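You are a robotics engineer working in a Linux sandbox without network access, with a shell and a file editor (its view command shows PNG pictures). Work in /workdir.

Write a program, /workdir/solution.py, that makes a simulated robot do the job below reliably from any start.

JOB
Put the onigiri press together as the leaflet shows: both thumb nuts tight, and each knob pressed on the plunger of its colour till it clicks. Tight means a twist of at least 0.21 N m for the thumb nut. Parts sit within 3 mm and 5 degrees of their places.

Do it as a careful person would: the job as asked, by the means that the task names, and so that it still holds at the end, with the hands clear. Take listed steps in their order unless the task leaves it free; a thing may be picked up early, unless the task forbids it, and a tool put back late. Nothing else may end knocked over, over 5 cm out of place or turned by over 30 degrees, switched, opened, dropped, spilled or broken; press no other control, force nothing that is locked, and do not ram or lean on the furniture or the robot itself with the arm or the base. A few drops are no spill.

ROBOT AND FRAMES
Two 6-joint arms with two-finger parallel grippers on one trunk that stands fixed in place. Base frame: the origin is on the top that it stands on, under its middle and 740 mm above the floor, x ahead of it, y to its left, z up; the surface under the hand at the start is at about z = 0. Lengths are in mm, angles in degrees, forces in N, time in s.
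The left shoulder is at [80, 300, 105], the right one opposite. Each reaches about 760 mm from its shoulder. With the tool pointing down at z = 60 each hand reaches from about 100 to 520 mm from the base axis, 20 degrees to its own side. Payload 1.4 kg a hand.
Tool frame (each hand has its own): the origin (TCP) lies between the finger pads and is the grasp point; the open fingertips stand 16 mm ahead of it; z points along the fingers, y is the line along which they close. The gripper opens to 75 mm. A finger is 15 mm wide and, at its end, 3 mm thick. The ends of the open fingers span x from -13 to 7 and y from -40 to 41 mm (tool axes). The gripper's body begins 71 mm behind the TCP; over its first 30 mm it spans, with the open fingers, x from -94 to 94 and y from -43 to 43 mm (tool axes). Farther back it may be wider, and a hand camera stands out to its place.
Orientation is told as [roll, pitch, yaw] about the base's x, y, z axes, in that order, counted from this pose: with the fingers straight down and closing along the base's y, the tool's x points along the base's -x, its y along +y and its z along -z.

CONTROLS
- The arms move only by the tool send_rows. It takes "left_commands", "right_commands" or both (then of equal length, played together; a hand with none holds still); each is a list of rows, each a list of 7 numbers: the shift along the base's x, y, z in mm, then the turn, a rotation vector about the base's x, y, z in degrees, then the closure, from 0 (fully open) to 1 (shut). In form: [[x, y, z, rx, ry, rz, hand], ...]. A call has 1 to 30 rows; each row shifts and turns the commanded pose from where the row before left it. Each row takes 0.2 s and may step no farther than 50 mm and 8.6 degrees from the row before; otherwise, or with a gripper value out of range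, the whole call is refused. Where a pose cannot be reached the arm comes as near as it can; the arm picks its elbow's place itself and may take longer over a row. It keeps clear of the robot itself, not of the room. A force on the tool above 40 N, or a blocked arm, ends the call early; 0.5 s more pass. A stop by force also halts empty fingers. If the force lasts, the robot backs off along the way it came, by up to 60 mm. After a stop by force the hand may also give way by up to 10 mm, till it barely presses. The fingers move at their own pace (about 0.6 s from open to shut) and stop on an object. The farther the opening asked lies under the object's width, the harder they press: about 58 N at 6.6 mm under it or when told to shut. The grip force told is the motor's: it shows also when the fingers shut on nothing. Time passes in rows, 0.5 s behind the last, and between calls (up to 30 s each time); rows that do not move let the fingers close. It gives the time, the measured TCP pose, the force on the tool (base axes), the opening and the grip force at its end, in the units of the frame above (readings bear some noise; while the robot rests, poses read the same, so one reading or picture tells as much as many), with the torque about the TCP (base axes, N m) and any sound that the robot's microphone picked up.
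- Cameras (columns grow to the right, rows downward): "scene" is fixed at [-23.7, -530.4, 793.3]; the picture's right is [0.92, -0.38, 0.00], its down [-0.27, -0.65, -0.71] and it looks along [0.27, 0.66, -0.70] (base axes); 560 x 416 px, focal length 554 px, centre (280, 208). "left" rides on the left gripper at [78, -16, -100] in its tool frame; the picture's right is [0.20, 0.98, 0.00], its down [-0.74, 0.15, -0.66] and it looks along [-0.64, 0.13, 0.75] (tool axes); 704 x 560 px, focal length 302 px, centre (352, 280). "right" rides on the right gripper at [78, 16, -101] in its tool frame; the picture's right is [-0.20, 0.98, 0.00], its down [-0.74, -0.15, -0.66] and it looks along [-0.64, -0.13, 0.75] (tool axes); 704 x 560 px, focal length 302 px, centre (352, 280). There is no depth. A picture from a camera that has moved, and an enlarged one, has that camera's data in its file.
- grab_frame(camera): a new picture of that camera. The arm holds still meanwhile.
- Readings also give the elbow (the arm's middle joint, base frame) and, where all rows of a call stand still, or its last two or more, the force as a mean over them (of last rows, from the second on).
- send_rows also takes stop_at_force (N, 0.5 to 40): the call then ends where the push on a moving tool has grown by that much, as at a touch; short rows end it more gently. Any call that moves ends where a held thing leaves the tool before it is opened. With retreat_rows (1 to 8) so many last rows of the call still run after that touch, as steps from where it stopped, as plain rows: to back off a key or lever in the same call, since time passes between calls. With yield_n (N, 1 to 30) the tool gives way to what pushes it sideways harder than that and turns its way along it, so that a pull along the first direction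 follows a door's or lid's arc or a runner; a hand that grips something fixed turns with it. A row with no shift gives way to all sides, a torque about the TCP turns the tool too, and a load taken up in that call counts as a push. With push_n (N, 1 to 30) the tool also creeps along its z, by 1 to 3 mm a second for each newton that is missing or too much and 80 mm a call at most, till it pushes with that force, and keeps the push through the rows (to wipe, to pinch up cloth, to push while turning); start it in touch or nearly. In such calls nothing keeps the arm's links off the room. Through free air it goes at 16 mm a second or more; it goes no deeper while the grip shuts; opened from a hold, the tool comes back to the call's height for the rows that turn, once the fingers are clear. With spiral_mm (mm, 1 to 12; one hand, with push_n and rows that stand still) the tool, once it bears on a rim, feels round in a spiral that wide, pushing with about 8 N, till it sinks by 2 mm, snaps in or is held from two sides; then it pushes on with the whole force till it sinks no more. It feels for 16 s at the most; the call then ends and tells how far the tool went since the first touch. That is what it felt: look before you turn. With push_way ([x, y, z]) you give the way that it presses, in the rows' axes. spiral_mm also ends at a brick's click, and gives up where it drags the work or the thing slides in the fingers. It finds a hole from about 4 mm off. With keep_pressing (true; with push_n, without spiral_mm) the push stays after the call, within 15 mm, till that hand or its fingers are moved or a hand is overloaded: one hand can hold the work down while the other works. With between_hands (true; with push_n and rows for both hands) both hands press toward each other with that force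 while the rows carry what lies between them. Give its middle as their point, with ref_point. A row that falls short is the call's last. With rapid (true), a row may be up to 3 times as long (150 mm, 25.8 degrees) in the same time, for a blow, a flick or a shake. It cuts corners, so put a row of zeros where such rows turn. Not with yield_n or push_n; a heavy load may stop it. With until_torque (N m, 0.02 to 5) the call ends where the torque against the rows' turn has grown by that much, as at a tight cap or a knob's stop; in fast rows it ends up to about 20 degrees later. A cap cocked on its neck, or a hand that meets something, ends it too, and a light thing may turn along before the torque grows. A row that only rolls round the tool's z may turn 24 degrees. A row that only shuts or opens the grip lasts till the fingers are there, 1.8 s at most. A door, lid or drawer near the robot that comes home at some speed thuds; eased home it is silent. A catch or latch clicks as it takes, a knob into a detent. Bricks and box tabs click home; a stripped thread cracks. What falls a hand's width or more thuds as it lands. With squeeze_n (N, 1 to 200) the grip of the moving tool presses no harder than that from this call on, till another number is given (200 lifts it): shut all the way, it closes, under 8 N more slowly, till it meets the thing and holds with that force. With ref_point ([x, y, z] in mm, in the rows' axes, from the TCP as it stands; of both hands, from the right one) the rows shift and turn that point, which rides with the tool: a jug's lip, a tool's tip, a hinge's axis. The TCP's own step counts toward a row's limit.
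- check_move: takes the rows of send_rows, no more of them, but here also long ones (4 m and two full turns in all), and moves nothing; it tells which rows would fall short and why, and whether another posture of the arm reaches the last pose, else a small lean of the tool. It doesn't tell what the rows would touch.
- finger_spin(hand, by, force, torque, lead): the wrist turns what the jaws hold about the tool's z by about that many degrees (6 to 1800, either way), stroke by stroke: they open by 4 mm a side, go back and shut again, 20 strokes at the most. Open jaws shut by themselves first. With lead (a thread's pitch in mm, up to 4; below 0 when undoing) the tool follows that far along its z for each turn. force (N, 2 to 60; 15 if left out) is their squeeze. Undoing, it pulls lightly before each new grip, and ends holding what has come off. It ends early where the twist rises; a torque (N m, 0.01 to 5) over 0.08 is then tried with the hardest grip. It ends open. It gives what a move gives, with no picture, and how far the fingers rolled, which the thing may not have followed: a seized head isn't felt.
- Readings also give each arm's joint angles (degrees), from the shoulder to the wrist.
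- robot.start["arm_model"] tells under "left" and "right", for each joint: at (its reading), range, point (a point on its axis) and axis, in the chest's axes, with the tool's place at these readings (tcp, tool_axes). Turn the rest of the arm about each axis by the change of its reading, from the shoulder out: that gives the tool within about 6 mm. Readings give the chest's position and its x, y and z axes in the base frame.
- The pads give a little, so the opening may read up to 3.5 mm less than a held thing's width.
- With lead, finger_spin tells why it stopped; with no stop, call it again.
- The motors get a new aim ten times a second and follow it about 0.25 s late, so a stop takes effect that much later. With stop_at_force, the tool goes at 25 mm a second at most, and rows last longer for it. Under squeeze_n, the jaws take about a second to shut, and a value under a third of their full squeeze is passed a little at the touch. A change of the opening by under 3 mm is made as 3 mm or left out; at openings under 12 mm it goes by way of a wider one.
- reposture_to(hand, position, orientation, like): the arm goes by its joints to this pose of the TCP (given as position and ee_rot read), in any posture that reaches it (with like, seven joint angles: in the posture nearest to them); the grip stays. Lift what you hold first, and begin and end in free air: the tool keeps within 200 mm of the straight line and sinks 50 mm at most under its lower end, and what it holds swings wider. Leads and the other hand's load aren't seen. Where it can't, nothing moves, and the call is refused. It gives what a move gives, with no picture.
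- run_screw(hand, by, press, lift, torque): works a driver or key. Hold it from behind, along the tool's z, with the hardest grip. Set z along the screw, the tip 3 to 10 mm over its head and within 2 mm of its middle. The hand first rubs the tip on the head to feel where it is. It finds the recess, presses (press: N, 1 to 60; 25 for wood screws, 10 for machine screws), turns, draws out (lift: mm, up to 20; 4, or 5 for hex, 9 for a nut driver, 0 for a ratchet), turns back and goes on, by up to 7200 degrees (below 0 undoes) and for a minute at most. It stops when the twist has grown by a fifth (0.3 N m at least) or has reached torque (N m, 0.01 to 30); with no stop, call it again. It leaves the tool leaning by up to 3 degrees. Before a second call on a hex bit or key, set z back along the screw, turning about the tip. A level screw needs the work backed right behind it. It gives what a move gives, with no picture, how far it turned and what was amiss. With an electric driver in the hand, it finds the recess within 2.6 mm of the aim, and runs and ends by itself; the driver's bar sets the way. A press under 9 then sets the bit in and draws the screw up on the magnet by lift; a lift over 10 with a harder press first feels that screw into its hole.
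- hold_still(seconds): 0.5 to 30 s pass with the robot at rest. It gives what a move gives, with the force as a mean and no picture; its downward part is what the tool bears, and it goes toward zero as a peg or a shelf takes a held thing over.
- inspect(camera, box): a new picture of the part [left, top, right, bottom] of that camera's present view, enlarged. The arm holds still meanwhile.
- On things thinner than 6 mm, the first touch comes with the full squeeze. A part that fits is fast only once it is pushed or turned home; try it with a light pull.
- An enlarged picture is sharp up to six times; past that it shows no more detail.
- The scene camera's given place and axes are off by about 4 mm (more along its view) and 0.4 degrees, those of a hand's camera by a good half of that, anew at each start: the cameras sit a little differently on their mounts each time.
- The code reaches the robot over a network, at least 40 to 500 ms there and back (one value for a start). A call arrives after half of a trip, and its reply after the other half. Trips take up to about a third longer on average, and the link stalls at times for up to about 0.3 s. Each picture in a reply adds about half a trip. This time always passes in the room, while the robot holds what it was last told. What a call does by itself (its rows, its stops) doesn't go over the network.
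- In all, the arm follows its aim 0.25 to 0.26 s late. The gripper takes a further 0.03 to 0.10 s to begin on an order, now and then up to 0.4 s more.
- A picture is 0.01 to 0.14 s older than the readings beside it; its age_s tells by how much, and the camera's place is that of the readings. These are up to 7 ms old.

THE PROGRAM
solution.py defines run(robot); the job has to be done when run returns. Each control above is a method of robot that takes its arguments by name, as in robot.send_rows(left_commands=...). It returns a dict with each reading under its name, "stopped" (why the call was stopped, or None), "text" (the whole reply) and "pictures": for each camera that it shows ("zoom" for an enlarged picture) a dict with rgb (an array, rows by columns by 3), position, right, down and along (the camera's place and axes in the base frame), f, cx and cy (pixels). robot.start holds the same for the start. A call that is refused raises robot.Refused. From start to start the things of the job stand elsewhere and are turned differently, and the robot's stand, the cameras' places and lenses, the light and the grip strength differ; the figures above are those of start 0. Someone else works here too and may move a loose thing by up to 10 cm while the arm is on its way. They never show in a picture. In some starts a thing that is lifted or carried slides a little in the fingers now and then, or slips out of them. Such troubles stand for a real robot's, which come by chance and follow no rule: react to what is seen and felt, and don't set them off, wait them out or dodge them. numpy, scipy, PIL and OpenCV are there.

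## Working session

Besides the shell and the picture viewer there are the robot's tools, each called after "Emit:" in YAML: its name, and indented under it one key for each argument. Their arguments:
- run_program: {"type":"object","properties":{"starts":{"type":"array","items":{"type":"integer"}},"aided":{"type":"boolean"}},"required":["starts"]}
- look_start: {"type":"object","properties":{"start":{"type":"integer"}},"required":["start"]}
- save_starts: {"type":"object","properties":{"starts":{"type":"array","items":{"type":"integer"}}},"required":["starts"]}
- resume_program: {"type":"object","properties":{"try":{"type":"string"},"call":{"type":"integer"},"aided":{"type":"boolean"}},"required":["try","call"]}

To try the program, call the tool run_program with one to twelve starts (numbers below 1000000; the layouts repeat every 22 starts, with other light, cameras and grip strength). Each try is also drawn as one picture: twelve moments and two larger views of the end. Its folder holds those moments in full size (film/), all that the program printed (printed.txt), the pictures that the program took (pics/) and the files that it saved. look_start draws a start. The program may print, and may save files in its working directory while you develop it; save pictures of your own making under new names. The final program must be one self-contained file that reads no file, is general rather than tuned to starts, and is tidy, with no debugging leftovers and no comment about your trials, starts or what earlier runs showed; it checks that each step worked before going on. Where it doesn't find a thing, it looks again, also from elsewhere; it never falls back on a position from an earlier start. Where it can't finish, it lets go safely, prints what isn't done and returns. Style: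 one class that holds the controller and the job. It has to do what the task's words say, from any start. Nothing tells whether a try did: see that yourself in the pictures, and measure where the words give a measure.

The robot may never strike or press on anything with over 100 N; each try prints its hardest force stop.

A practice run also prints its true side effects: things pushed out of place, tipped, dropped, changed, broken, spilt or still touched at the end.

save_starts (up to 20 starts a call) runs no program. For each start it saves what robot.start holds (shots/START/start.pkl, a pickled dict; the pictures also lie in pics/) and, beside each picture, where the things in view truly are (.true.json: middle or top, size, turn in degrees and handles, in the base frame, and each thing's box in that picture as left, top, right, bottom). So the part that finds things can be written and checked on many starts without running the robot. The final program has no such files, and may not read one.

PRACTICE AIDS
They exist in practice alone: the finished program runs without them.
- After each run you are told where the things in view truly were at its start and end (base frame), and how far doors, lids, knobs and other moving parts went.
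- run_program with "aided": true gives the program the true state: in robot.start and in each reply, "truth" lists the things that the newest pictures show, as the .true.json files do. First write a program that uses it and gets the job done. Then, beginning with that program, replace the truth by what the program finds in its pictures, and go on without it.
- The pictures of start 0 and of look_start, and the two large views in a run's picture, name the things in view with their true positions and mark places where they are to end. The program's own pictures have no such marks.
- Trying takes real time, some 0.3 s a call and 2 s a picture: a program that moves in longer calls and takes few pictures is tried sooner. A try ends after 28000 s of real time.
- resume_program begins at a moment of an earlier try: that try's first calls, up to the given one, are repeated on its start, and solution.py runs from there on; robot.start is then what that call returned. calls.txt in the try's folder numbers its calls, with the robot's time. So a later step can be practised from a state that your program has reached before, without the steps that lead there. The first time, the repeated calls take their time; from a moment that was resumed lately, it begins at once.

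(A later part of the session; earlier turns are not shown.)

View /workdir/runs/068_start531/film.png

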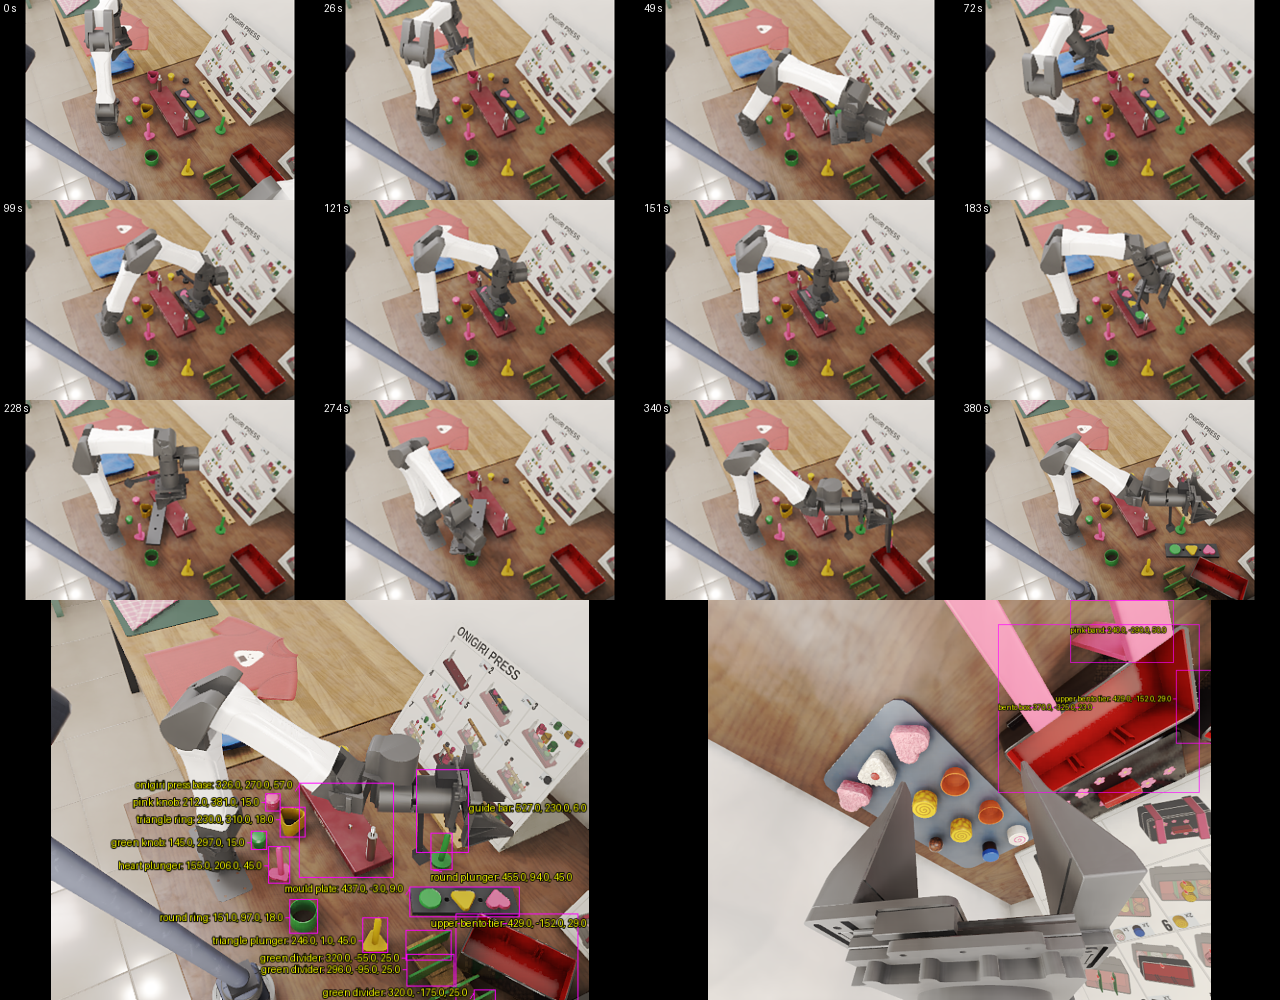

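```bash
cd /workdir; md5sum solution.py final_v1.py; wc -l s/*.py; ls | head -100 | tr '\n' ' '
```

```text
7879df4b9994b3c9dc7e27112b418efa  solution.py
7879df4b9994b3c9dc7e27112b418efa  final_v1.py
   107 s/a_geom.py
   188 s/b_models.py
   363 s/c_vision.py
   102 s/d_arm.py
   148 s/e_room.py
   299 s/f_belief.py
   298 s/g_motion.py
   124 s/h_fallen.py
   385 s/h_handle.py
   343 s/i_job.py
     4 s/y_run.py
    59 s/z_dev.py
  2420 total
NOTES.md __pycache__ build.sh cal dr.sh ed.py final_v1.py go.sh lg.sh lint.py mont.py p.sh pics pics_of.py rect.py runs s s_bak1 s_bak2 s_bak3 s_bak4 s_bak5 s_bak6 safe_036.py shots sm.sh solution.py src start0 tab.py v x 
```

```bash
cd /workdir; cat s/h_handle.py
```

```text
    # ------------------------------------------------------------ choosing a grip

    def strain(self, poses):
        """A cost for each true tool pose that grows toward the joints' limits; infinite beyond."""
        joints = motor_angles(poses, self.errors)
        margins = self.margins(joints)
        costs = np.exp(-np.maximum(margins, 0) / 5) + abs(joints[:, 5]) / 900
        return np.where(margins > (0.6 if self.held() else 2.5), costs, np.inf)

    def stroke_costs(self, poses, rise):
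        """The cost of moving the tool between each pose (..., 4, 4) and the one that far above it."""
        costs = np.full(poses.shape[:-2], np.inf)
        downward = poses[..., 2, 2] < -0.5
        if downward.any():
            low = poses[downward]
            costs[downward] = self.strain(low) + self.strain(flat(z=rise) @ low) + 3 * (1 + low[:, 2, 2])
        return costs

    def seat_costs(self, part, holds):
        """For each of the part's seats and each pose of the tool on the part, the cost of fitting it."""
        poses = np.array(self.seats(part))[:, None] @ holds
        too_slanted = (poses[..., 2, 2] > -0.8) & (part.kind == 'knob')
        return np.where(too_slanted, np.inf, self.stroke_costs(poses, ENTRIES[part.kind] + 12))

    def backed_off(self, poses, part, spare=14):
        """The tool poses drawn back along the fingers, till these stand clear over the part."""
        poses = np.array(poses)
        top = self.outline_of(part)[:, 2].max()
        tips = poses[..., 2, 3] + 16 * poses[..., 2, 2]
        back = np.maximum(top + spare - tips, 0) / np.minimum(poses[..., 2, 2], -0.5)
        poses[..., :3, 3] += poses[..., :3, 2] * back[..., None]
        return poses

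    def hovers_over(self, picks, part):
        """The same, turned about the fingers' closing line where the arm can't reach them otherwise."""
        turns = np.array([0, 10, -10, 20, -20])
        options = np.array([self.backed_off(picks @ frame(turn=(0, turn, 0)), part) for turn in turns])
        costs = np.array([self.strain(poses) for poses in options]) + abs(turns[:, None]) / 8
        return options[costs.argmin(0), np.arange(len(picks))], costs.min(0)

    def gripper_room(self, poses, opening, part):
        """For each pose, how far the empty gripper stays from the table and from all things but this part."""
        balls = gripper_balls(opening)
        room = np.minimum(self.clearances(poses, balls, [part]), lowest(poses, balls[balls[:, 3] > 0]))
        return np.where(lowest(poses, balls) > 0.5, room, -1)

    def room_along(self, start, end, opening, part):
        return self.gripper_room([start] + straight(start, end, 15), opening, part).min()

    def put_room(self, part, pose, width):
        """The room for lowering the part till the tool has this pose, and for letting go."""
        return self.room_along(flat(z=ENTRIES[part.kind] + 12) @ pose, pose, width + 8, part) + 2

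    def detour_costs(self, part, ways):
        """The cost of grips that can't seat the part but stand it up, lay it over, or only move it."""
        stands = abs(ways.tilt) < 78 if part.kind == 'plunger' else abs(ways.tilt - 7) < 58
        costs = np.select([stands, abs(ways.tilt - 7) < 146], [9, 16], 23) + abs(ways.tilt) / 40
        shifts = ways.jaws[:, 0, 3]
        return np.where(abs(shifts) > PLATE_END, 14 + 8 * np.sign(shifts) * ways.pose[:, 0, 2], costs)

    def choose_grip(self, part):
        """The easiest grip that takes the part, if possible one that can also fit it."""
        ways = grips(part)
        ways = chosen(ways, np.isfinite(self.stroke_costs(self.where(part) @ ways.pose, 8)))
        picks = self.where(part) @ ways.pose
        if not len(picks):
            return None
        hovers, hover_costs = self.hovers_over(picks, part)
        costs = (np.r_[self.seat_costs(part, ways.pose), self.detour_costs(part, ways)[None]] + ways.cost
                 + self.stroke_costs(picks, 8) + hover_costs
                 + np.maximum(10 - np.minimum(elbow_room(picks), elbow_room(hovers)), 0) / 6)
        seats, best, approaches = self.seats(part), None, {}
        for goal, i in zip(*np.unravel_index(np.argsort(costs, axis=None), costs.shape)):
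            if costs[goal, i] >= (best.cost if best else np.inf):
                break
            way = chosen(ways, i)
            if i not in approaches:
                approaches[i] = self.approach(part, way, hovers[i], picks[i])
            opening, squeeze = approaches[i]
            if goal < len(seats) and costs[goal, i] + squeeze < (best.cost if best else np.inf):
                room = self.put_room(part, seats[goal] @ way.pose, way.width)
                squeeze = max(squeeze, (14 - room) / 5) if room > 4 else np.inf
            if costs[goal, i] + squeeze < (best.cost if best else np.inf):
                stroke = [hovers[i], picks[i] @ frame((0, 0, 1.5)), flat(z=8) @ picks[i]]
                if self.allowed(motor_angles(stroke, self.errors), opening):
                    best = Record(way=way, hover=inverse(self.where(part)) @ hovers[i], opening=opening,
                                  cost=costs[goal, i] + squeeze)
                else:
                    approaches[i] = opening, np.inf
        return best

    def approach(self, part, way, hover, pose):
        """The best opening for coming down on the part, and a cost for the lack of room."""
        balls = gripper_balls(way.width + 6)
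        if (block_distances(place(way.pose, balls[:, :3]), part.blocks) - balls[:, 3]).min() < 1:
            return 0, np.inf
        best = 0, np.inf
        for wider, cost in ((6, 1.5), (12, 0.4), (24, 0)):
            opening = min(way.width + wider, 75)
            room = self.room_along(hover, pose, opening, part)
            if room < 0.5:
                break
            cost += max(14 - room, 0) / 5 + max(4 - room, 0)
            best = min(best, (opening, cost), key=lambda option: option[1])
        return best

    def choose_seat(self, part):
        """Which of its seats the gripped part can be lowered onto, if any."""
        hold, seats = inverse(part.pose), self.seats(part)
        costs = self.seat_costs(part, hold[None])[:, 0]
        for i in np.flatnonzero(np.isfinite(costs)):
            room = self.put_room(part, flat(z=2.5) @ seats[i] @ hold, self.width)
            costs[i] += max(14 - room, 0) / 5 if room > 2.5 else np.inf
        return costs.argmin() if np.isfinite(costs.min()) else None

    def free_spots(self, part):
        """Roomy spots on the table, in easy reach and within the area where the parts lay."""
        count, apart = (200, 25) if part.kind in ('plate', 'bar') else (10, 45)
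        spots = np.array([(x, y, 5) for x in range(120, 540, 15) for y in range(-200, 760, 15)
                          if cv2.pointPolygonTest(self.work_area, (x, y), True) > -5], float)
        room = self.distances(spots, [part])
        worth = np.minimum(room, 70) - abs(length(spots - ARM_FOOT) - 290) / 10
        found = []
        for spot in spots[np.argsort(-worth)]:
            if len(found) < count and all(length(spot - other) > apart for other in found):
                found.append(spot * [1, 1, 0])
        return np.array(found)

    def choose_rest(self, part):
        """A pose on the table for the gripped part, as upright as the grip allows and handy for the next."""
        ways = grips(part)
        ways = chosen(ways, (ways.tilt % 10 == 0) & (ways.cost < 1.5))
        fitting = self.seat_costs(part, ways.pose)
        for i in np.flatnonzero(np.isfinite(fitting.min(0))):
            pose = self.seats(part)[fitting[:, i].argmin()] @ ways.pose[i]
            fitting[:, i] += 0 if self.gripper_room([pose], ways.width[i] + 8, part)[0] > 4 else np.inf
        onward = np.minimum(fitting.min(0), self.detour_costs(part, ways)) + ways.cost
        balls, outline, options = gripper_balls(self.width + 12), part_balls(part), []
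        for tilt in range(-54, 56, 3):
            tool = frame(turn=(0, -tilt, 0)) @ frame(turn=DOWN)
            load = tool @ part.pose
            tool[:3, 3] = -place(load, part.middle) * [1, 1, 0] - UP * lowest([load], outline)
            slant = lean(load)
            if lowest([tool], balls[balls[:, 3] > 0]) > 3 and lowest([tool], balls) > -2.5:
                options += [(abs(slant - rest) / 6 + (tilt / 35) ** 2 + rest / 4, tool)
                            for rest, leeway in ((0, 24), (LYING.get(part.kind, np.inf), 17), (180, 22))
                            if abs(slant - rest) < leeway]
        if not options:
            return part.came_from
        tool = min(options, key=lambda option: option[0])[1]
        puts = np.array([flat(*spot, yaw) @ tool for spot in self.free_spots(part) for yaw in range(0, 360, 15)])
        costs = self.stroke_costs(puts, 15)
        for i in np.flatnonzero(np.isfinite(costs)):
            room = min(self.gripper_room(flat(z=3.5) @ puts[[i]], self.width + 24, part)[0],
                       self.distances(place(puts[i] @ part.pose, outline[:, :3]), [part]).min() - 6)
            inside = min(cv2.pointPolygonTest(self.work_area, tuple(point[:2]), True)
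                         for point in place(puts[i] @ part.pose, outline[::5, :3]))
            costs[i] += max(25 - room, 0) / 5 + max(20 - elbow_room(puts[[i]])[0], 0) + max(-inside, 0)
            costs[i] += 0 if room > 3 and inside > -20 else np.inf
        for i in np.argsort(costs)[:60]:
            if np.isfinite(costs[i]):
                picks = settled(puts[i] @ part.pose) @ ways.pose
                clear = lowest(picks, balls[balls[:, 3] > 0][::3]) > 3
                costs[i] += np.min(self.stroke_costs(picks[clear], 25) + onward[clear], initial=40) - 50
        return puts[costs.argmin()] @ part.pose if np.isfinite(costs.min()) else part.came_from

    def choose_flip(self, plate):
        """A free place for laying over a plate that is held by its end, and the tool's poses for that."""
        hold, outline = inverse(plate.pose), part_balls(plate)[::3, :3]
        if abs(hold[0, 3]) < PLATE_END - 10 or hold[2, 2] < 0:
            return None
        rests = np.array([flat(*spot, yaw) for spot in self.free_spots(plate) for yaw in range(0, 360, 15)])
        rooms = self.distances(spread_out(rests, outline)).min(1)
        rests, rooms, options = rests[rooms > 5], rooms[rooms > 5], []
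        for steepest, last_tilt in product((60, 72, 84), (10, 25, 40)) if len(rests) else ():
            arc = laying_over(hold, steepest, last_tilt)
            poses = rests[:, None] @ np.array([flat(z=20) @ arc[0], *arc, flat(z=30) @ arc[-1]])
            costs = self.strain(poses.reshape(-1, 4, 4)).reshape(len(rests), -1).max(1)
            options += zip(costs + 25 / np.minimum(rooms, 30) + steepest / 40, rests, poses)
        for cost, rest, poses in sorted(options, key=lambda option: option[0]):
            if (np.isfinite(cost) and elbow_room(poses).min() > 10
                    and self.gripper_room(poses, 75, plate).min() > 6):
                return Record(rest=rest, above=poses[0], arc=poses[1:-1])
        return None

    # ------------------------------------------------------------ picking

    def pick(self, part):
        """Finds the part and grips it. Gives False if there is no room or reach for that."""
        for _ in range(8):
            self.find(part)
            plan, planned_at = self.choose_grip(part), self.where(part)
            if plan is None:
                return False
            self.said('plan', part.name, plan.way.tilt, plan.opening, plan.cost)

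            def unmoved():
                shift = gap(planned_at, self.where(part))
                return part.sure and length(shift[:3]) < 6 and length(shift[3:6 if part.period else 5]) < 8

            def grip_pose():
                return self.where(part) @ plan.way.pose

            def hover_pose():
                return self.where(part) @ plan.hover

            self.closure = closure_for(plan.opening)
            above = self.raised(hover_pose(), 105, self.balls(plan.opening))
            if above is not None:
                self.travel(above)
                self.look()
            if not unmoved():
                continue
            self.travel(motor_angles([hover_pose()], self.errors)[0])
            if part.name not in self.look(part) and part.name not in self.look():
                self.lose(part)
            if not unmoved() or self.room_along(self.where(self.tool), grip_pose(), plan.opening, part) < -1:
                continue
            if plan.opening < plan.way.width + 20:
                self.settle(self.backed_off(hover_pose() @ frame((0, 0, 9)), part, 5))
                self.look(part)
            unhindered = self.glide(grip_pose(), stop_at_force=14)
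            if unhindered or length(gap(self.where(self.tool), grip_pose())[:3]) < 3:
                self.settle(grip_pose(), 0.9)
                if self.grip(part, plan.way):
                    self.lift(25)
                    self.check_hold()
                    self.look(part)
                    self.said('hold', gap(inverse(plan.way.pose), part.pose))
                    return True
            self.open_to(plan.opening)
            self.glide(hover_pose())
            self.lose(part)
        raise Trouble('the %s could not be gripped' % part.name)

    def make_room(self, part):
        """Moves the nearest loose part away from one that can't be gripped."""
        def apart(other):
            return block_distances(place(inverse(self.where(part)), self.outline_of(other)), part.blocks).min()

        loose = [other for other in self.known() if other.parent is None and other.name not in (part.name, 'base')]
        for other in sorted(loose, key=apart):
            if apart(other) < 70 and self.pick(other):
                return self.put_down(other)
        self.lose(part)
        raise Trouble('there is no way to grip the %s' % part.name)

    def grip(self, part, way):
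        """Shuts the fingers on the part, which squares it between the pads."""
        self.open_to(0)
        self.said('grip', part.name, self.reply['left_opening'], way.width)
        if abs(self.reply['left_opening'] - way.width + 1) > 4:
            return False
        part.came_from = self.where(part)
        self.attach(part, self.tool, (0.4, 3, 0.4, 2, 0.7, 3))
        self.constrain(part, self.tool, inverse(way.pose), [0, 16, 0, 6, 0, 6 * way.square], way.jaws)
        self.width, part.sure = self.reply['left_opening'], True
        return True

    def holding(self):
        return self.reply['left_opening'] > max(self.width - 9, 4)

    def check_hold(self):
        if not self.holding():
            raise Trouble('the %s slipped out of the fingers' % self.held().name)

    def lose(self, part):
        """Takes the part to be missing. Unless it stood on the table, it may now lie anyhow."""
        pose = self.where(part)
        part.fallen = part.fallen or lean(pose) > 3 or pose[2, 3] > 4
        self.assume(part, None, flat(*pose[:2, 3], yaw=heading(pose)), 5 * ON_TABLE)
        part.sure, part.score = False, 0

    # ------------------------------------------------------------ placing

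    def lift(self, height):
        """Raises the tool straight up by the height, or as far as it can go."""
        start = self.where(self.tool)
        poses = [flat(z=z) @ start for z in np.arange(1, height + 1)]
        reach = np.cumprod(self.margins(motor_angles(poses, self.errors)) > 0.7).sum()
        if reach:
            self.glide(poses[reach - 1], 8)

    def carry(self, part, pose):
        """Brings the gripped part to some way over this pose."""
        joints = motor_angles([flat(z=z) @ pose @ inverse(part.pose) for z in (10, 14, 18, 22)], self.errors)
        self.travel(joints[max(np.cumprod(self.margins(joints) > 1).sum() - 1, 0)])
        self.check_hold()

    def line_up(self, part, target, height, tolerance=0.6):
        """Holds the part this high over the pose that target() gives, by pictures of both."""
        before = self.pictures
        for attempt in range(6):
            self.settle(flat(z=height) @ target() @ inverse(part.pose), tolerance)
            self.check_hold()
            self.look(part, *self.under(part))
            if attempt and part.seen <= before and part.doubts < 2 and not self.regain(part):
                part.doubts += 1
                raise Trouble('the %s does not lie right in the fingers' % part.name)
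            miss = gap(flat(z=height) @ target(), self.where(part))
            self.said('line_up', part.name, height, miss, 'hand', six(part.pose))
            if part.seen > before and length(miss[:2]) < 1.3 * tolerance and length(miss[3:]) < 2 * tolerance:
                return
        if length(miss[:2]) > 2.5 or length(miss[3:]) > 3.5:
            raise Trouble('the %s cannot be lined up' % part.name)

    def regain(self, part):
        """Looks for a part that has shifted far between the pads. Tells if it is seen again."""
        hold, best = part.pose, Record(quality=0.55)
        for turn, slide in product(range(-45, 46, 15), (0, 6)):
            part.pose = frame((0, 0, slide), (0, turn, 0)) @ hold
            fit = self.measure(self.view, part, self.slacks(part)[1])
            if fit and fit.good and fit.quality > best.quality:
                best = fit
        part.pose = hold
        if best.quality > 0.55:
            self.assume(part, self.tool, self.camera.pose @ best.pose, self.slacks(part)[0])
        return part.name in self.look(part)

    def lower(self, part, target, radii=(0, 2.5, 4, 0)):
        """Lowers the part onto the target pose and feels round where it catches. Tells if it got there."""
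        goal = self.readings_for([flat(z=-3) @ target() @ inverse(part.pose)])[0]
        goal = frame((self.command - self.tool.reading)[:3, 3] * [1, 1, 0]) @ goal
        for radius in radii:
            if radius:
                caught = flat(z=self.tool.reading[2, 3] - goal[2, 3] - 6) @ goal
                self.send([frame(caught[:3, 3] + [*polar(radius, angle), 0],
                                 flat(yaw=radius / 3 * np.sin(np.radians(2.5 * angle)))[:3, :3] @ goal[:3, :3])
                           for angle in range(0, 721, 45)])
                self.check_hold()
            self.send(straight(self.command, goal, 4), stop_at_force=10)
            self.check_hold()
            miss = (self.where(part) - target())[2, 3]
            self.said('lowered', gap(target(), self.where(part)), self.reply['left_contact_force'], self.reply['stopped'])
            if miss < (2.2 if part.kind in ('ring', 'nut') else 3):
                return True
        return False

    def release(self, part, parent, wider=12):
        """Takes the push off the part and opens the fingers a little."""
        self.attach(part, parent, (0.7, 0.7, 0.7, 1, 1, 1.5))
        push = gap(self.tool.reading, self.command)
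        if length(push[:3]) > 4 or length(push[3:]) > 2:
            self.send(straight(self.command, self.tool.reading))
        self.open_to(min(self.width + wider, 75))

    def withdraw(self, part):
        self.lift(max(self.outline_of(part)[:, 2].max() + 28 - self.where(self.tool)[2, 3], 10))

    def put_down(self, part):
        """Sets the gripped part on a free spot of the table."""
        flip = self.choose_flip(part) if part is self.plate else None
        if flip:
            return self.turn_over(part, flip)
        rest = self.choose_rest(part)
        self.said('put_down', part.name, six(rest), lean(rest))
        self.carry(part, flat(z=2) @ rest)
        self.look()
        self.settle(flat(z=6) @ rest @ inverse(part.pose), 1.5)
        self.lower(part, lambda: rest, [0])
        self.release(part, None)
        self.assume(part, None, settled(part.pose), 3 * ON_TABLE)
        self.withdraw(part)
        part.fallen = lean(part.pose) > 45 or part.fallen and part.kind == 'ring'
        fit = self.look(part).get(part.name)
        if part.fallen or not (fit and fit.good):
            part.fallen = True
            self.lose(part)

    def turn_over(self, plate, flip):
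        """Stands the plate on its free end and lays it down right side up."""
        self.said('flip', six(flip.rest), lean(flip.above), lean(flip.arc[-1]))
        self.travel(motor_angles([flip.above], self.errors)[0])
        self.check_hold()
        for reading in self.readings_for(flat(z=-4) @ flip.arc):
            if not self.send(straight(self.command, reading), squeeze_n=12):
                break
            self.said('arc', gap(self.tool.reading, self.command), self.reply['left_contact_force'], self.reply['left_torque'], self.reply['left_opening'])
        self.closure = closure_for(75)
        self.send([self.command] * 2, squeeze_n=200)
        self.assume(plate, None, flip.rest, 5 * ON_TABLE)
        self.withdraw(plate)
        plate.fallen = True
        self.lose(plate)
```

```bash
cd /workdir; cat s/i_job.py
```

```text
    # ------------------------------------------------------------ where the parts belong

    def seat(self, part):
        """Where the part comes to rest when it is let down in its place, before any pressing or turning."""
        if part.kind == 'plate':
            return self.where(self.base) @ flat(z=SLAB_TOP)
        if part.kind == 'bar':
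            return self.where(self.base) @ flat(z=SHOULDER)
        if part.kind == 'nut':
            side = -1 if part.name.startswith('first') else 1
            return self.where(self.base) @ flat(side * POST, 0, THREAD_TOP - NUT_LEAD_IN)
        stud = self.where(self.plate) @ flat(PITCH * (list(COLOURS).index(part.shape) - 1))
        if part.kind == 'ring':
            return stud @ flat(z=PLATE_TOP)
        below = self.where(self.under(part)[0], None)
        if part.kind == 'plunger':
            return stud @ flat(*place(inverse(stud), below[:3, 3])[:2], STUD_TOP)
        return stud @ flat(*place(inverse(stud) @ below, STEM_TOP * UP)[:2], STUD_TOP + STEM_TOP - KNOB_BORE)

    def under(self, part):
        """The part that it goes on or into, if that is small enough to be pictured with it."""
        name = {'ring': 'mould plate', 'plunger': '%s ring' % part.shape, 'knob': '%s plunger' % part.shape}
        return [self.parts[name[part.kind]]] if part.kind in name else []

    def seats(self, part):
        return [self.seat(part) @ flat(yaw=turn) for turn in range(0, 360, part.period or 15)]

    def misplacement(self, part):
        """How far the part is from its place, as a twist."""
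        seat = self.seat(part)
        if part.kind == 'nut' and part.fast:
            seat = seat @ flat(z=SHOULDER + BAR_TOP - THREAD_TOP + NUT_LEAD_IN)
        turn = heading(inverse(seat) @ self.where(part))
        if part.period and part.kind != 'nut':
            turn = part.period * round(turn / part.period)
        return gap(seat @ flat(yaw=turn), self.where(part))

    def nearest_seat(self, part):
        """The part's place in the base's axes, turned as it is nearest to the part."""
        return self.where(part, self.base) @ inverse(twisted(self.misplacement(part)))

    def near_place(self, part):
        miss = self.misplacement(part)
        return length(miss[:2]) < 3 and abs(miss[2]) < 3 and length(miss[3:5]) < 4 and abs(miss[5]) < 5.5

    def in_place(self, part):
        return part.parent is self.base and self.near_place(part) and (part.absence < 0.8 or self.trapped(part))

    def confirm(self, part):
        """Looks at a part on the press, from elsewhere if need be, and tells if it is in place."""
        seen, views = part.name in self.look(part, *self.under(part)), []
        while len(views) < 3 and not (seen and self.in_place(part)):
            self.face(part)
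            seen |= part.name in self.look(part, *self.under(part))
            middle = place(self.where(part, self.camera), part.middle)
            self.view.pose, self.view.cover = self.where(self.camera), self.cover(part, middle)
            views.append(self.view)
        self.said('confirm', part.name, seen, self.misplacement(part))
        if not seen and not part.fast:
            if not self.find_perched(part, views):
                self.check_press()
                self.lose(part)
            for other in self.known():
                other.absence = 0
        if not self.in_place(part):
            return False
        if part.kind in ('plate', 'ring', 'plunger', 'bar'):
            self.loosen(part, [0, 0, 1, 1, 1, 0])
            self.constrain(part, self.base, self.nearest_seat(part), [0, 0, 25, 25, 25, 0])
        return True

    # ------------------------------------------------------------ the steps

    def fit(self, part):
        """Takes a part from where it lies and lets it down in its place, or sets it down for a better grip."""
        if self.held() is not part and not self.pick(part):
            return self.make_room(part)
        entry, seat = ENTRIES[part.kind], self.choose_seat(part)
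        if seat is None:
            return self.put_down(part)

        def target():
            return self.seats(part)[seat]

        above = self.raised(flat(z=entry + 22) @ target() @ inverse(part.pose), THREAD_TOP + 10, self.balls())
        if above is not None:
            self.travel(above)
        if not self.shows_press(self.look()):
            self.check_press()
        self.carry(part, flat(z=entry) @ target())
        if not self.shows_press(self.look()):
            self.check_press()
            self.carry(part, flat(z=entry) @ target())
            self.look()
        self.snapped = False
        for _ in range(3):
            if self.next_step() is part:
                self.line_up(part, target, entry + 3)
            if self.next_step() is not part:
                raise Trouble('the %s is in doubt' % self.next_step().name)
            if self.lower(part, target):
                break
            self.glide(flat(z=entry + 4) @ target() @ inverse(part.pose), 6)
            self.look()
        else:
            raise Trouble('the %s does not go into its place' % part.name)
        if part.kind == 'knob':
            self.press_home(part)
        self.release(part, self.base)
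        self.withdraw(part)
        self.confirm(part)

    def shows_press(self, names):
        return any(part.name in names for part in self.known() if self.base is part or self.base is part.parent)

    def check_press(self):
        """Makes sure from elsewhere that the press still stands where it was."""
        for _ in range(3):
            self.face(self.base)
            if self.shows_press(self.look()):
                return
        self.base.sure, self.base.score = False, 0
        raise Trouble('the press is not where it was')

    def press_home(self, knob):
        """Presses the gripped knob straight down, ever harder, till it clicks."""
        upright = self.where(knob) @ inverse(knob.pose)
        joints, trim = motor_angles([upright], self.errors)[0], np.zeros(6)

        def pressing(force):
            return tool_poses(joints[None] + yielding(joints, knob.pose[:3, 3], -force) + trim)[0]

        force = 0
        while not self.snapped and self.reply['left_contact_force'][2] < 36 and force < 60:
            force += 3
            pushed = self.send(straight(self.command, pressing(force), 3))
            self.said('press', force, self.reply['left_contact_force'], self.reply['left_torque'], gap(upright, self.where(self.tool)), self.tool.joints - joints, joint_angles(self.command[None])[0] - self.tool.joints)
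            if not pushed:
                break
            level = flat(z=self.where(self.tool)[2, 3] - upright[2, 3]) @ upright
            trim += 0.5 * (motor_angles([level], self.errors)[0] - self.tool.joints)
        knob.fast = self.snapped
        trim[:] = 0
        self.send(straight(self.command, pressing(0), 5))

    def choose_sweep(self, nut):
        """The grip that turns the nut farthest in one stroke, with the nut's first and last angle."""
        seat, angles, best = self.seat(nut), np.arange(0, 720, 5), None
        turned = np.array([seat @ flat(yaw=angle) for angle in angles])
        ways = grips(nut)
        for way in [chosen(ways, np.argmax(ways.square & (ways.tilt == tilt))) for tilt in range(-35, 40, 5)]:
            high, low = flat(z=6) @ turned @ way.pose, flat(z=-10) @ turned @ way.pose
            free = np.all([self.margins(motor_angles(poses, self.errors)) > 3.5 for poses in (high, low)], 0)
            free[free] = self.clearances(flat(z=10) @ low[free], gripper_balls(48), [nut, self.base, self.bar]) > 7
            edges = np.flatnonzero(np.diff(np.r_[0, free, 0])).reshape(-1, 2)
            for first, after in edges:
                span = angles[after - 1] - angles[first] - 5
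                worth = min(span // 45 * 45, 180) - 3 * abs(way.tilt)
                if span >= 45 and (best is None or worth > best.worth):
                    spare = (span - min(span // 45 * 45, 180)) / 2
                    best = Record(way=way, first=angles[after - 1] - spare, last=angles[first] + 5 + spare,
                                  worth=worth)
        if best is None:
            raise Trouble('the %s cannot be turned there' % nut.name)
        return best

    def tighten(self, nut):
        """Screws the nut down, stroke by stroke about its own axis, till the twist is well over the mark."""
        sweep, turned = self.choose_sweep(nut), 0
        self.said('sweep', sweep.way.tilt, sweep.first, sweep.last)

        def angle():
            """The nut's angle, counted for the flats on which a stroke would begin."""
            return sweep.first + 4 - (sweep.first + 4 - heading(inverse(self.seat(nut)) @ self.where(nut))) % 45

        def arc_of(start, end, rise, hold):
            axis = self.seat(nut)
            height = (inverse(axis) @ self.where(nut))[2, 3] + rise
            angles = np.linspace(start, end, int(abs(end - start) / 16) + 2)
            return list(self.readings_for([axis @ flat(z=height, yaw=turn) @ hold for turn in angles]))

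        self.closure, now = closure_for(48), angle()
        start = self.seat(nut) @ flat(z=self.misplacement(nut)[2] + 1.5, yaw=now) @ sweep.way.pose
        above = self.raised(start, self.outline_of(nut)[:, 2].max() + 14, self.balls(48), 0)
        if above is None:
            raise Trouble('there is no room over the %s' % nut.name)
        self.travel(above)
        self.look(nut)
        self.glide(start)
        while not nut.fast:
            if turned > 9 * 360:
                raise Trouble('the %s does not come tight' % nut.name)
            self.move(arc_of(now, angle(), 1.5, sweep.way.pose), rapid=True)
            self.look(nut)
            now = angle()
            nut.pose = nut.pose @ flat(yaw=now - heading(inverse(self.seat(nut)) @ self.where(nut)))
            self.settle(flat(z=1.5) @ self.where(nut) @ sweep.way.pose, 2)
            if not self.grip(nut, sweep.way):
                raise Trouble('the %s could not be gripped' % nut.name)
            aim, hold = sweep.last, inverse(nut.pose)

            def reached():
                return now + 90 - (now + 90 - heading(inverse(self.seat(nut)) @ self.where(nut))) % 360

            if not self.send(arc_of(now, aim, -3, hold)[1:], until_torque=0.3, rapid=True):
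                aim = reached()
                while not nut.fast and aim > sweep.last:
                    aim -= 4
                    self.send(arc_of(aim, aim, -3, hold) * 2)
                    self.said('twist', aim, reached(), self.reply['left_torque'], self.reply['left_contact_force'])
                    nut.fast = self.reply['left_torque'][2] > TIGHT and reached() - aim > 3.5
            self.said('stroke', now, reached(), (inverse(self.seat(nut)) @ self.where(nut))[:3, 3], self.reply['left_torque'], self.reply['left_contact_force'])
            turned, now = turned + now - reached(), reached()
            self.release(nut, self.base, 20)
        self.withdraw(nut)
        if not self.confirm(nut):
            nut.fast = False
            raise Trouble('the %s has jammed above the bar' % nut.name)

    # ------------------------------------------------------------ the job

    def park_right_arm(self):
        """Draws the right hand up and back, out of the left arm's way."""
        poses = [read_pose(self.reply, 'right')]
        for goal in (frame((370, -297, 150), DOWN), flat(260, -420, 160, -30) @ frame(turn=DOWN)):
            poses += straight(poses[-1], goal, 30, 7)
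        self.take(self.robot.send_rows(right_commands=rows_through(poses, 0.0)))

    def done(self, part):
        return part.fast if part.kind in ('nut', 'knob') else self.in_place(part)

    def steps(self):
        """The parts in the leaflet's order."""
        return [part for kind in ENTRIES for part in self.parts.values() if part.kind == kind]

    def covering(self, part):
        """The later parts that already sit on this one."""
        later = list(ENTRIES)[list(ENTRIES).index(part.kind) + 1:] if part.kind != 'nut' else []
        return [other for other in self.steps() if other.kind in later and other.parent is self.base
                and (part.shape == other.shape or None in (part.shape, other.shape))]

    def trapped(self, part):
        return any(other.fast for other in self.covering(part))

    def next_step(self):
        """The first part that is not done and can still be got at."""
        return next((part for part in self.steps() if not self.done(part) and not self.trapped(part)), None)

    def recover(self, keep):
        """After a mishap: gets the hand clear. What it still holds is kept or put down."""
        part = self.held()
        if part:
            self.open_to(0)
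            miss = self.misplacement(part)
        if part and not self.holding() and length(miss[:2]) < 15:
            self.assume(part, self.base, self.nearest_seat(part), np.full(6, 2))
            part.absence = 1
        elif part and not self.holding():
            self.lose(part)
        if not self.held():
            self.open_to(max(self.reply['left_opening'], 44))
            self.lift(40)
        elif part.fast or part.kind == 'nut' and miss[2] < 2 and length(miss[:2]) < 4:
            self.release(part, self.base)
            self.withdraw(part)
        else:
            self.lift(ENTRIES[part.kind] + 10)
            self.look(part)
            if not keep:
                self.put_down(part)

    def begin(self):
        """Finds the parts. The right arm makes way if they lie near it."""
        self.lift(25)
        self.look()
        if not self.survey([self.base]):
            raise Trouble('the base is not to be found')
        if self.reply['right_position'][1] > max(self.where(self.base)[1, 3] - 600, -400):
            self.park_right_arm()
        self.survey(list(self.parts.values()))
        self.work_area = cv2.convexHull(np.float32(np.vstack(list(map(self.outline_of, self.known())))[:, :2]))

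    def step(self, part):
        """Does the next thing that this part needs; with no part left, looks the press over."""
        if self.work_area is None:
            self.begin()
        if not self.survey([self.base]):
            raise Trouble('the base is not to be found')
        if self.base.absence > 0.8:
            self.check_press()
        if part and part.parent is self.base and not self.in_place(part) and self.confirm(part):
            return
        if self.held() and self.held() is not part:
            self.put_down(self.held())
        if part is None:
            for _ in range(3):
                self.face(self.bar)
                self.look()
        elif self.covering(part):
            if self.pick(self.covering(part)[-1]):
                self.put_down(self.held())
        elif part.kind == 'nut' and self.in_place(part):
            self.tighten(part)
        else:
            self.fit(part)

    def assemble(self):
        """Works through the steps, and tries each again after a mishap."""
        tries, mishaps, looked_over = Counter(), 0, False
        while self.next_step() or not looked_over:
            part = self.next_step()
            tries[part and part.name] += 1
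            if max(tries.values()) > 10:
                return
            try:
                if mishaps:
                    self.recover(keep=mishaps < 2)
                self.step(part)
                mishaps, looked_over = 0, part is None
                self.finished(part)  # DEV
            except (Trouble, ValueError, self.robot.Refused) as trouble:
                print('Trying again, as %s.' % trouble)
                self.mishap(trouble)  # DEV
                mishaps += 1

    def leave(self):
        """Lets go of what is held and takes the hand clear of everything."""
        try:
            if self.held():
                self.recover(keep=False)
            self.lift(30)
            self.travel(PARKED)
        except (Trouble, self.robot.Refused):
            if self.held():
                self.send(straight(self.command, flat(z=-300) @ self.command), stop_at_force=8)
                self.release(self.held(), None)
            self.lift(100)

    def work(self):
        self.assemble()
        self.leave()
        undone = [part.name for part in self.steps() if not self.done(part)]
        print('Not done: %s.' % ', '.join(undone) if undone else 'The press is put together.')
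```

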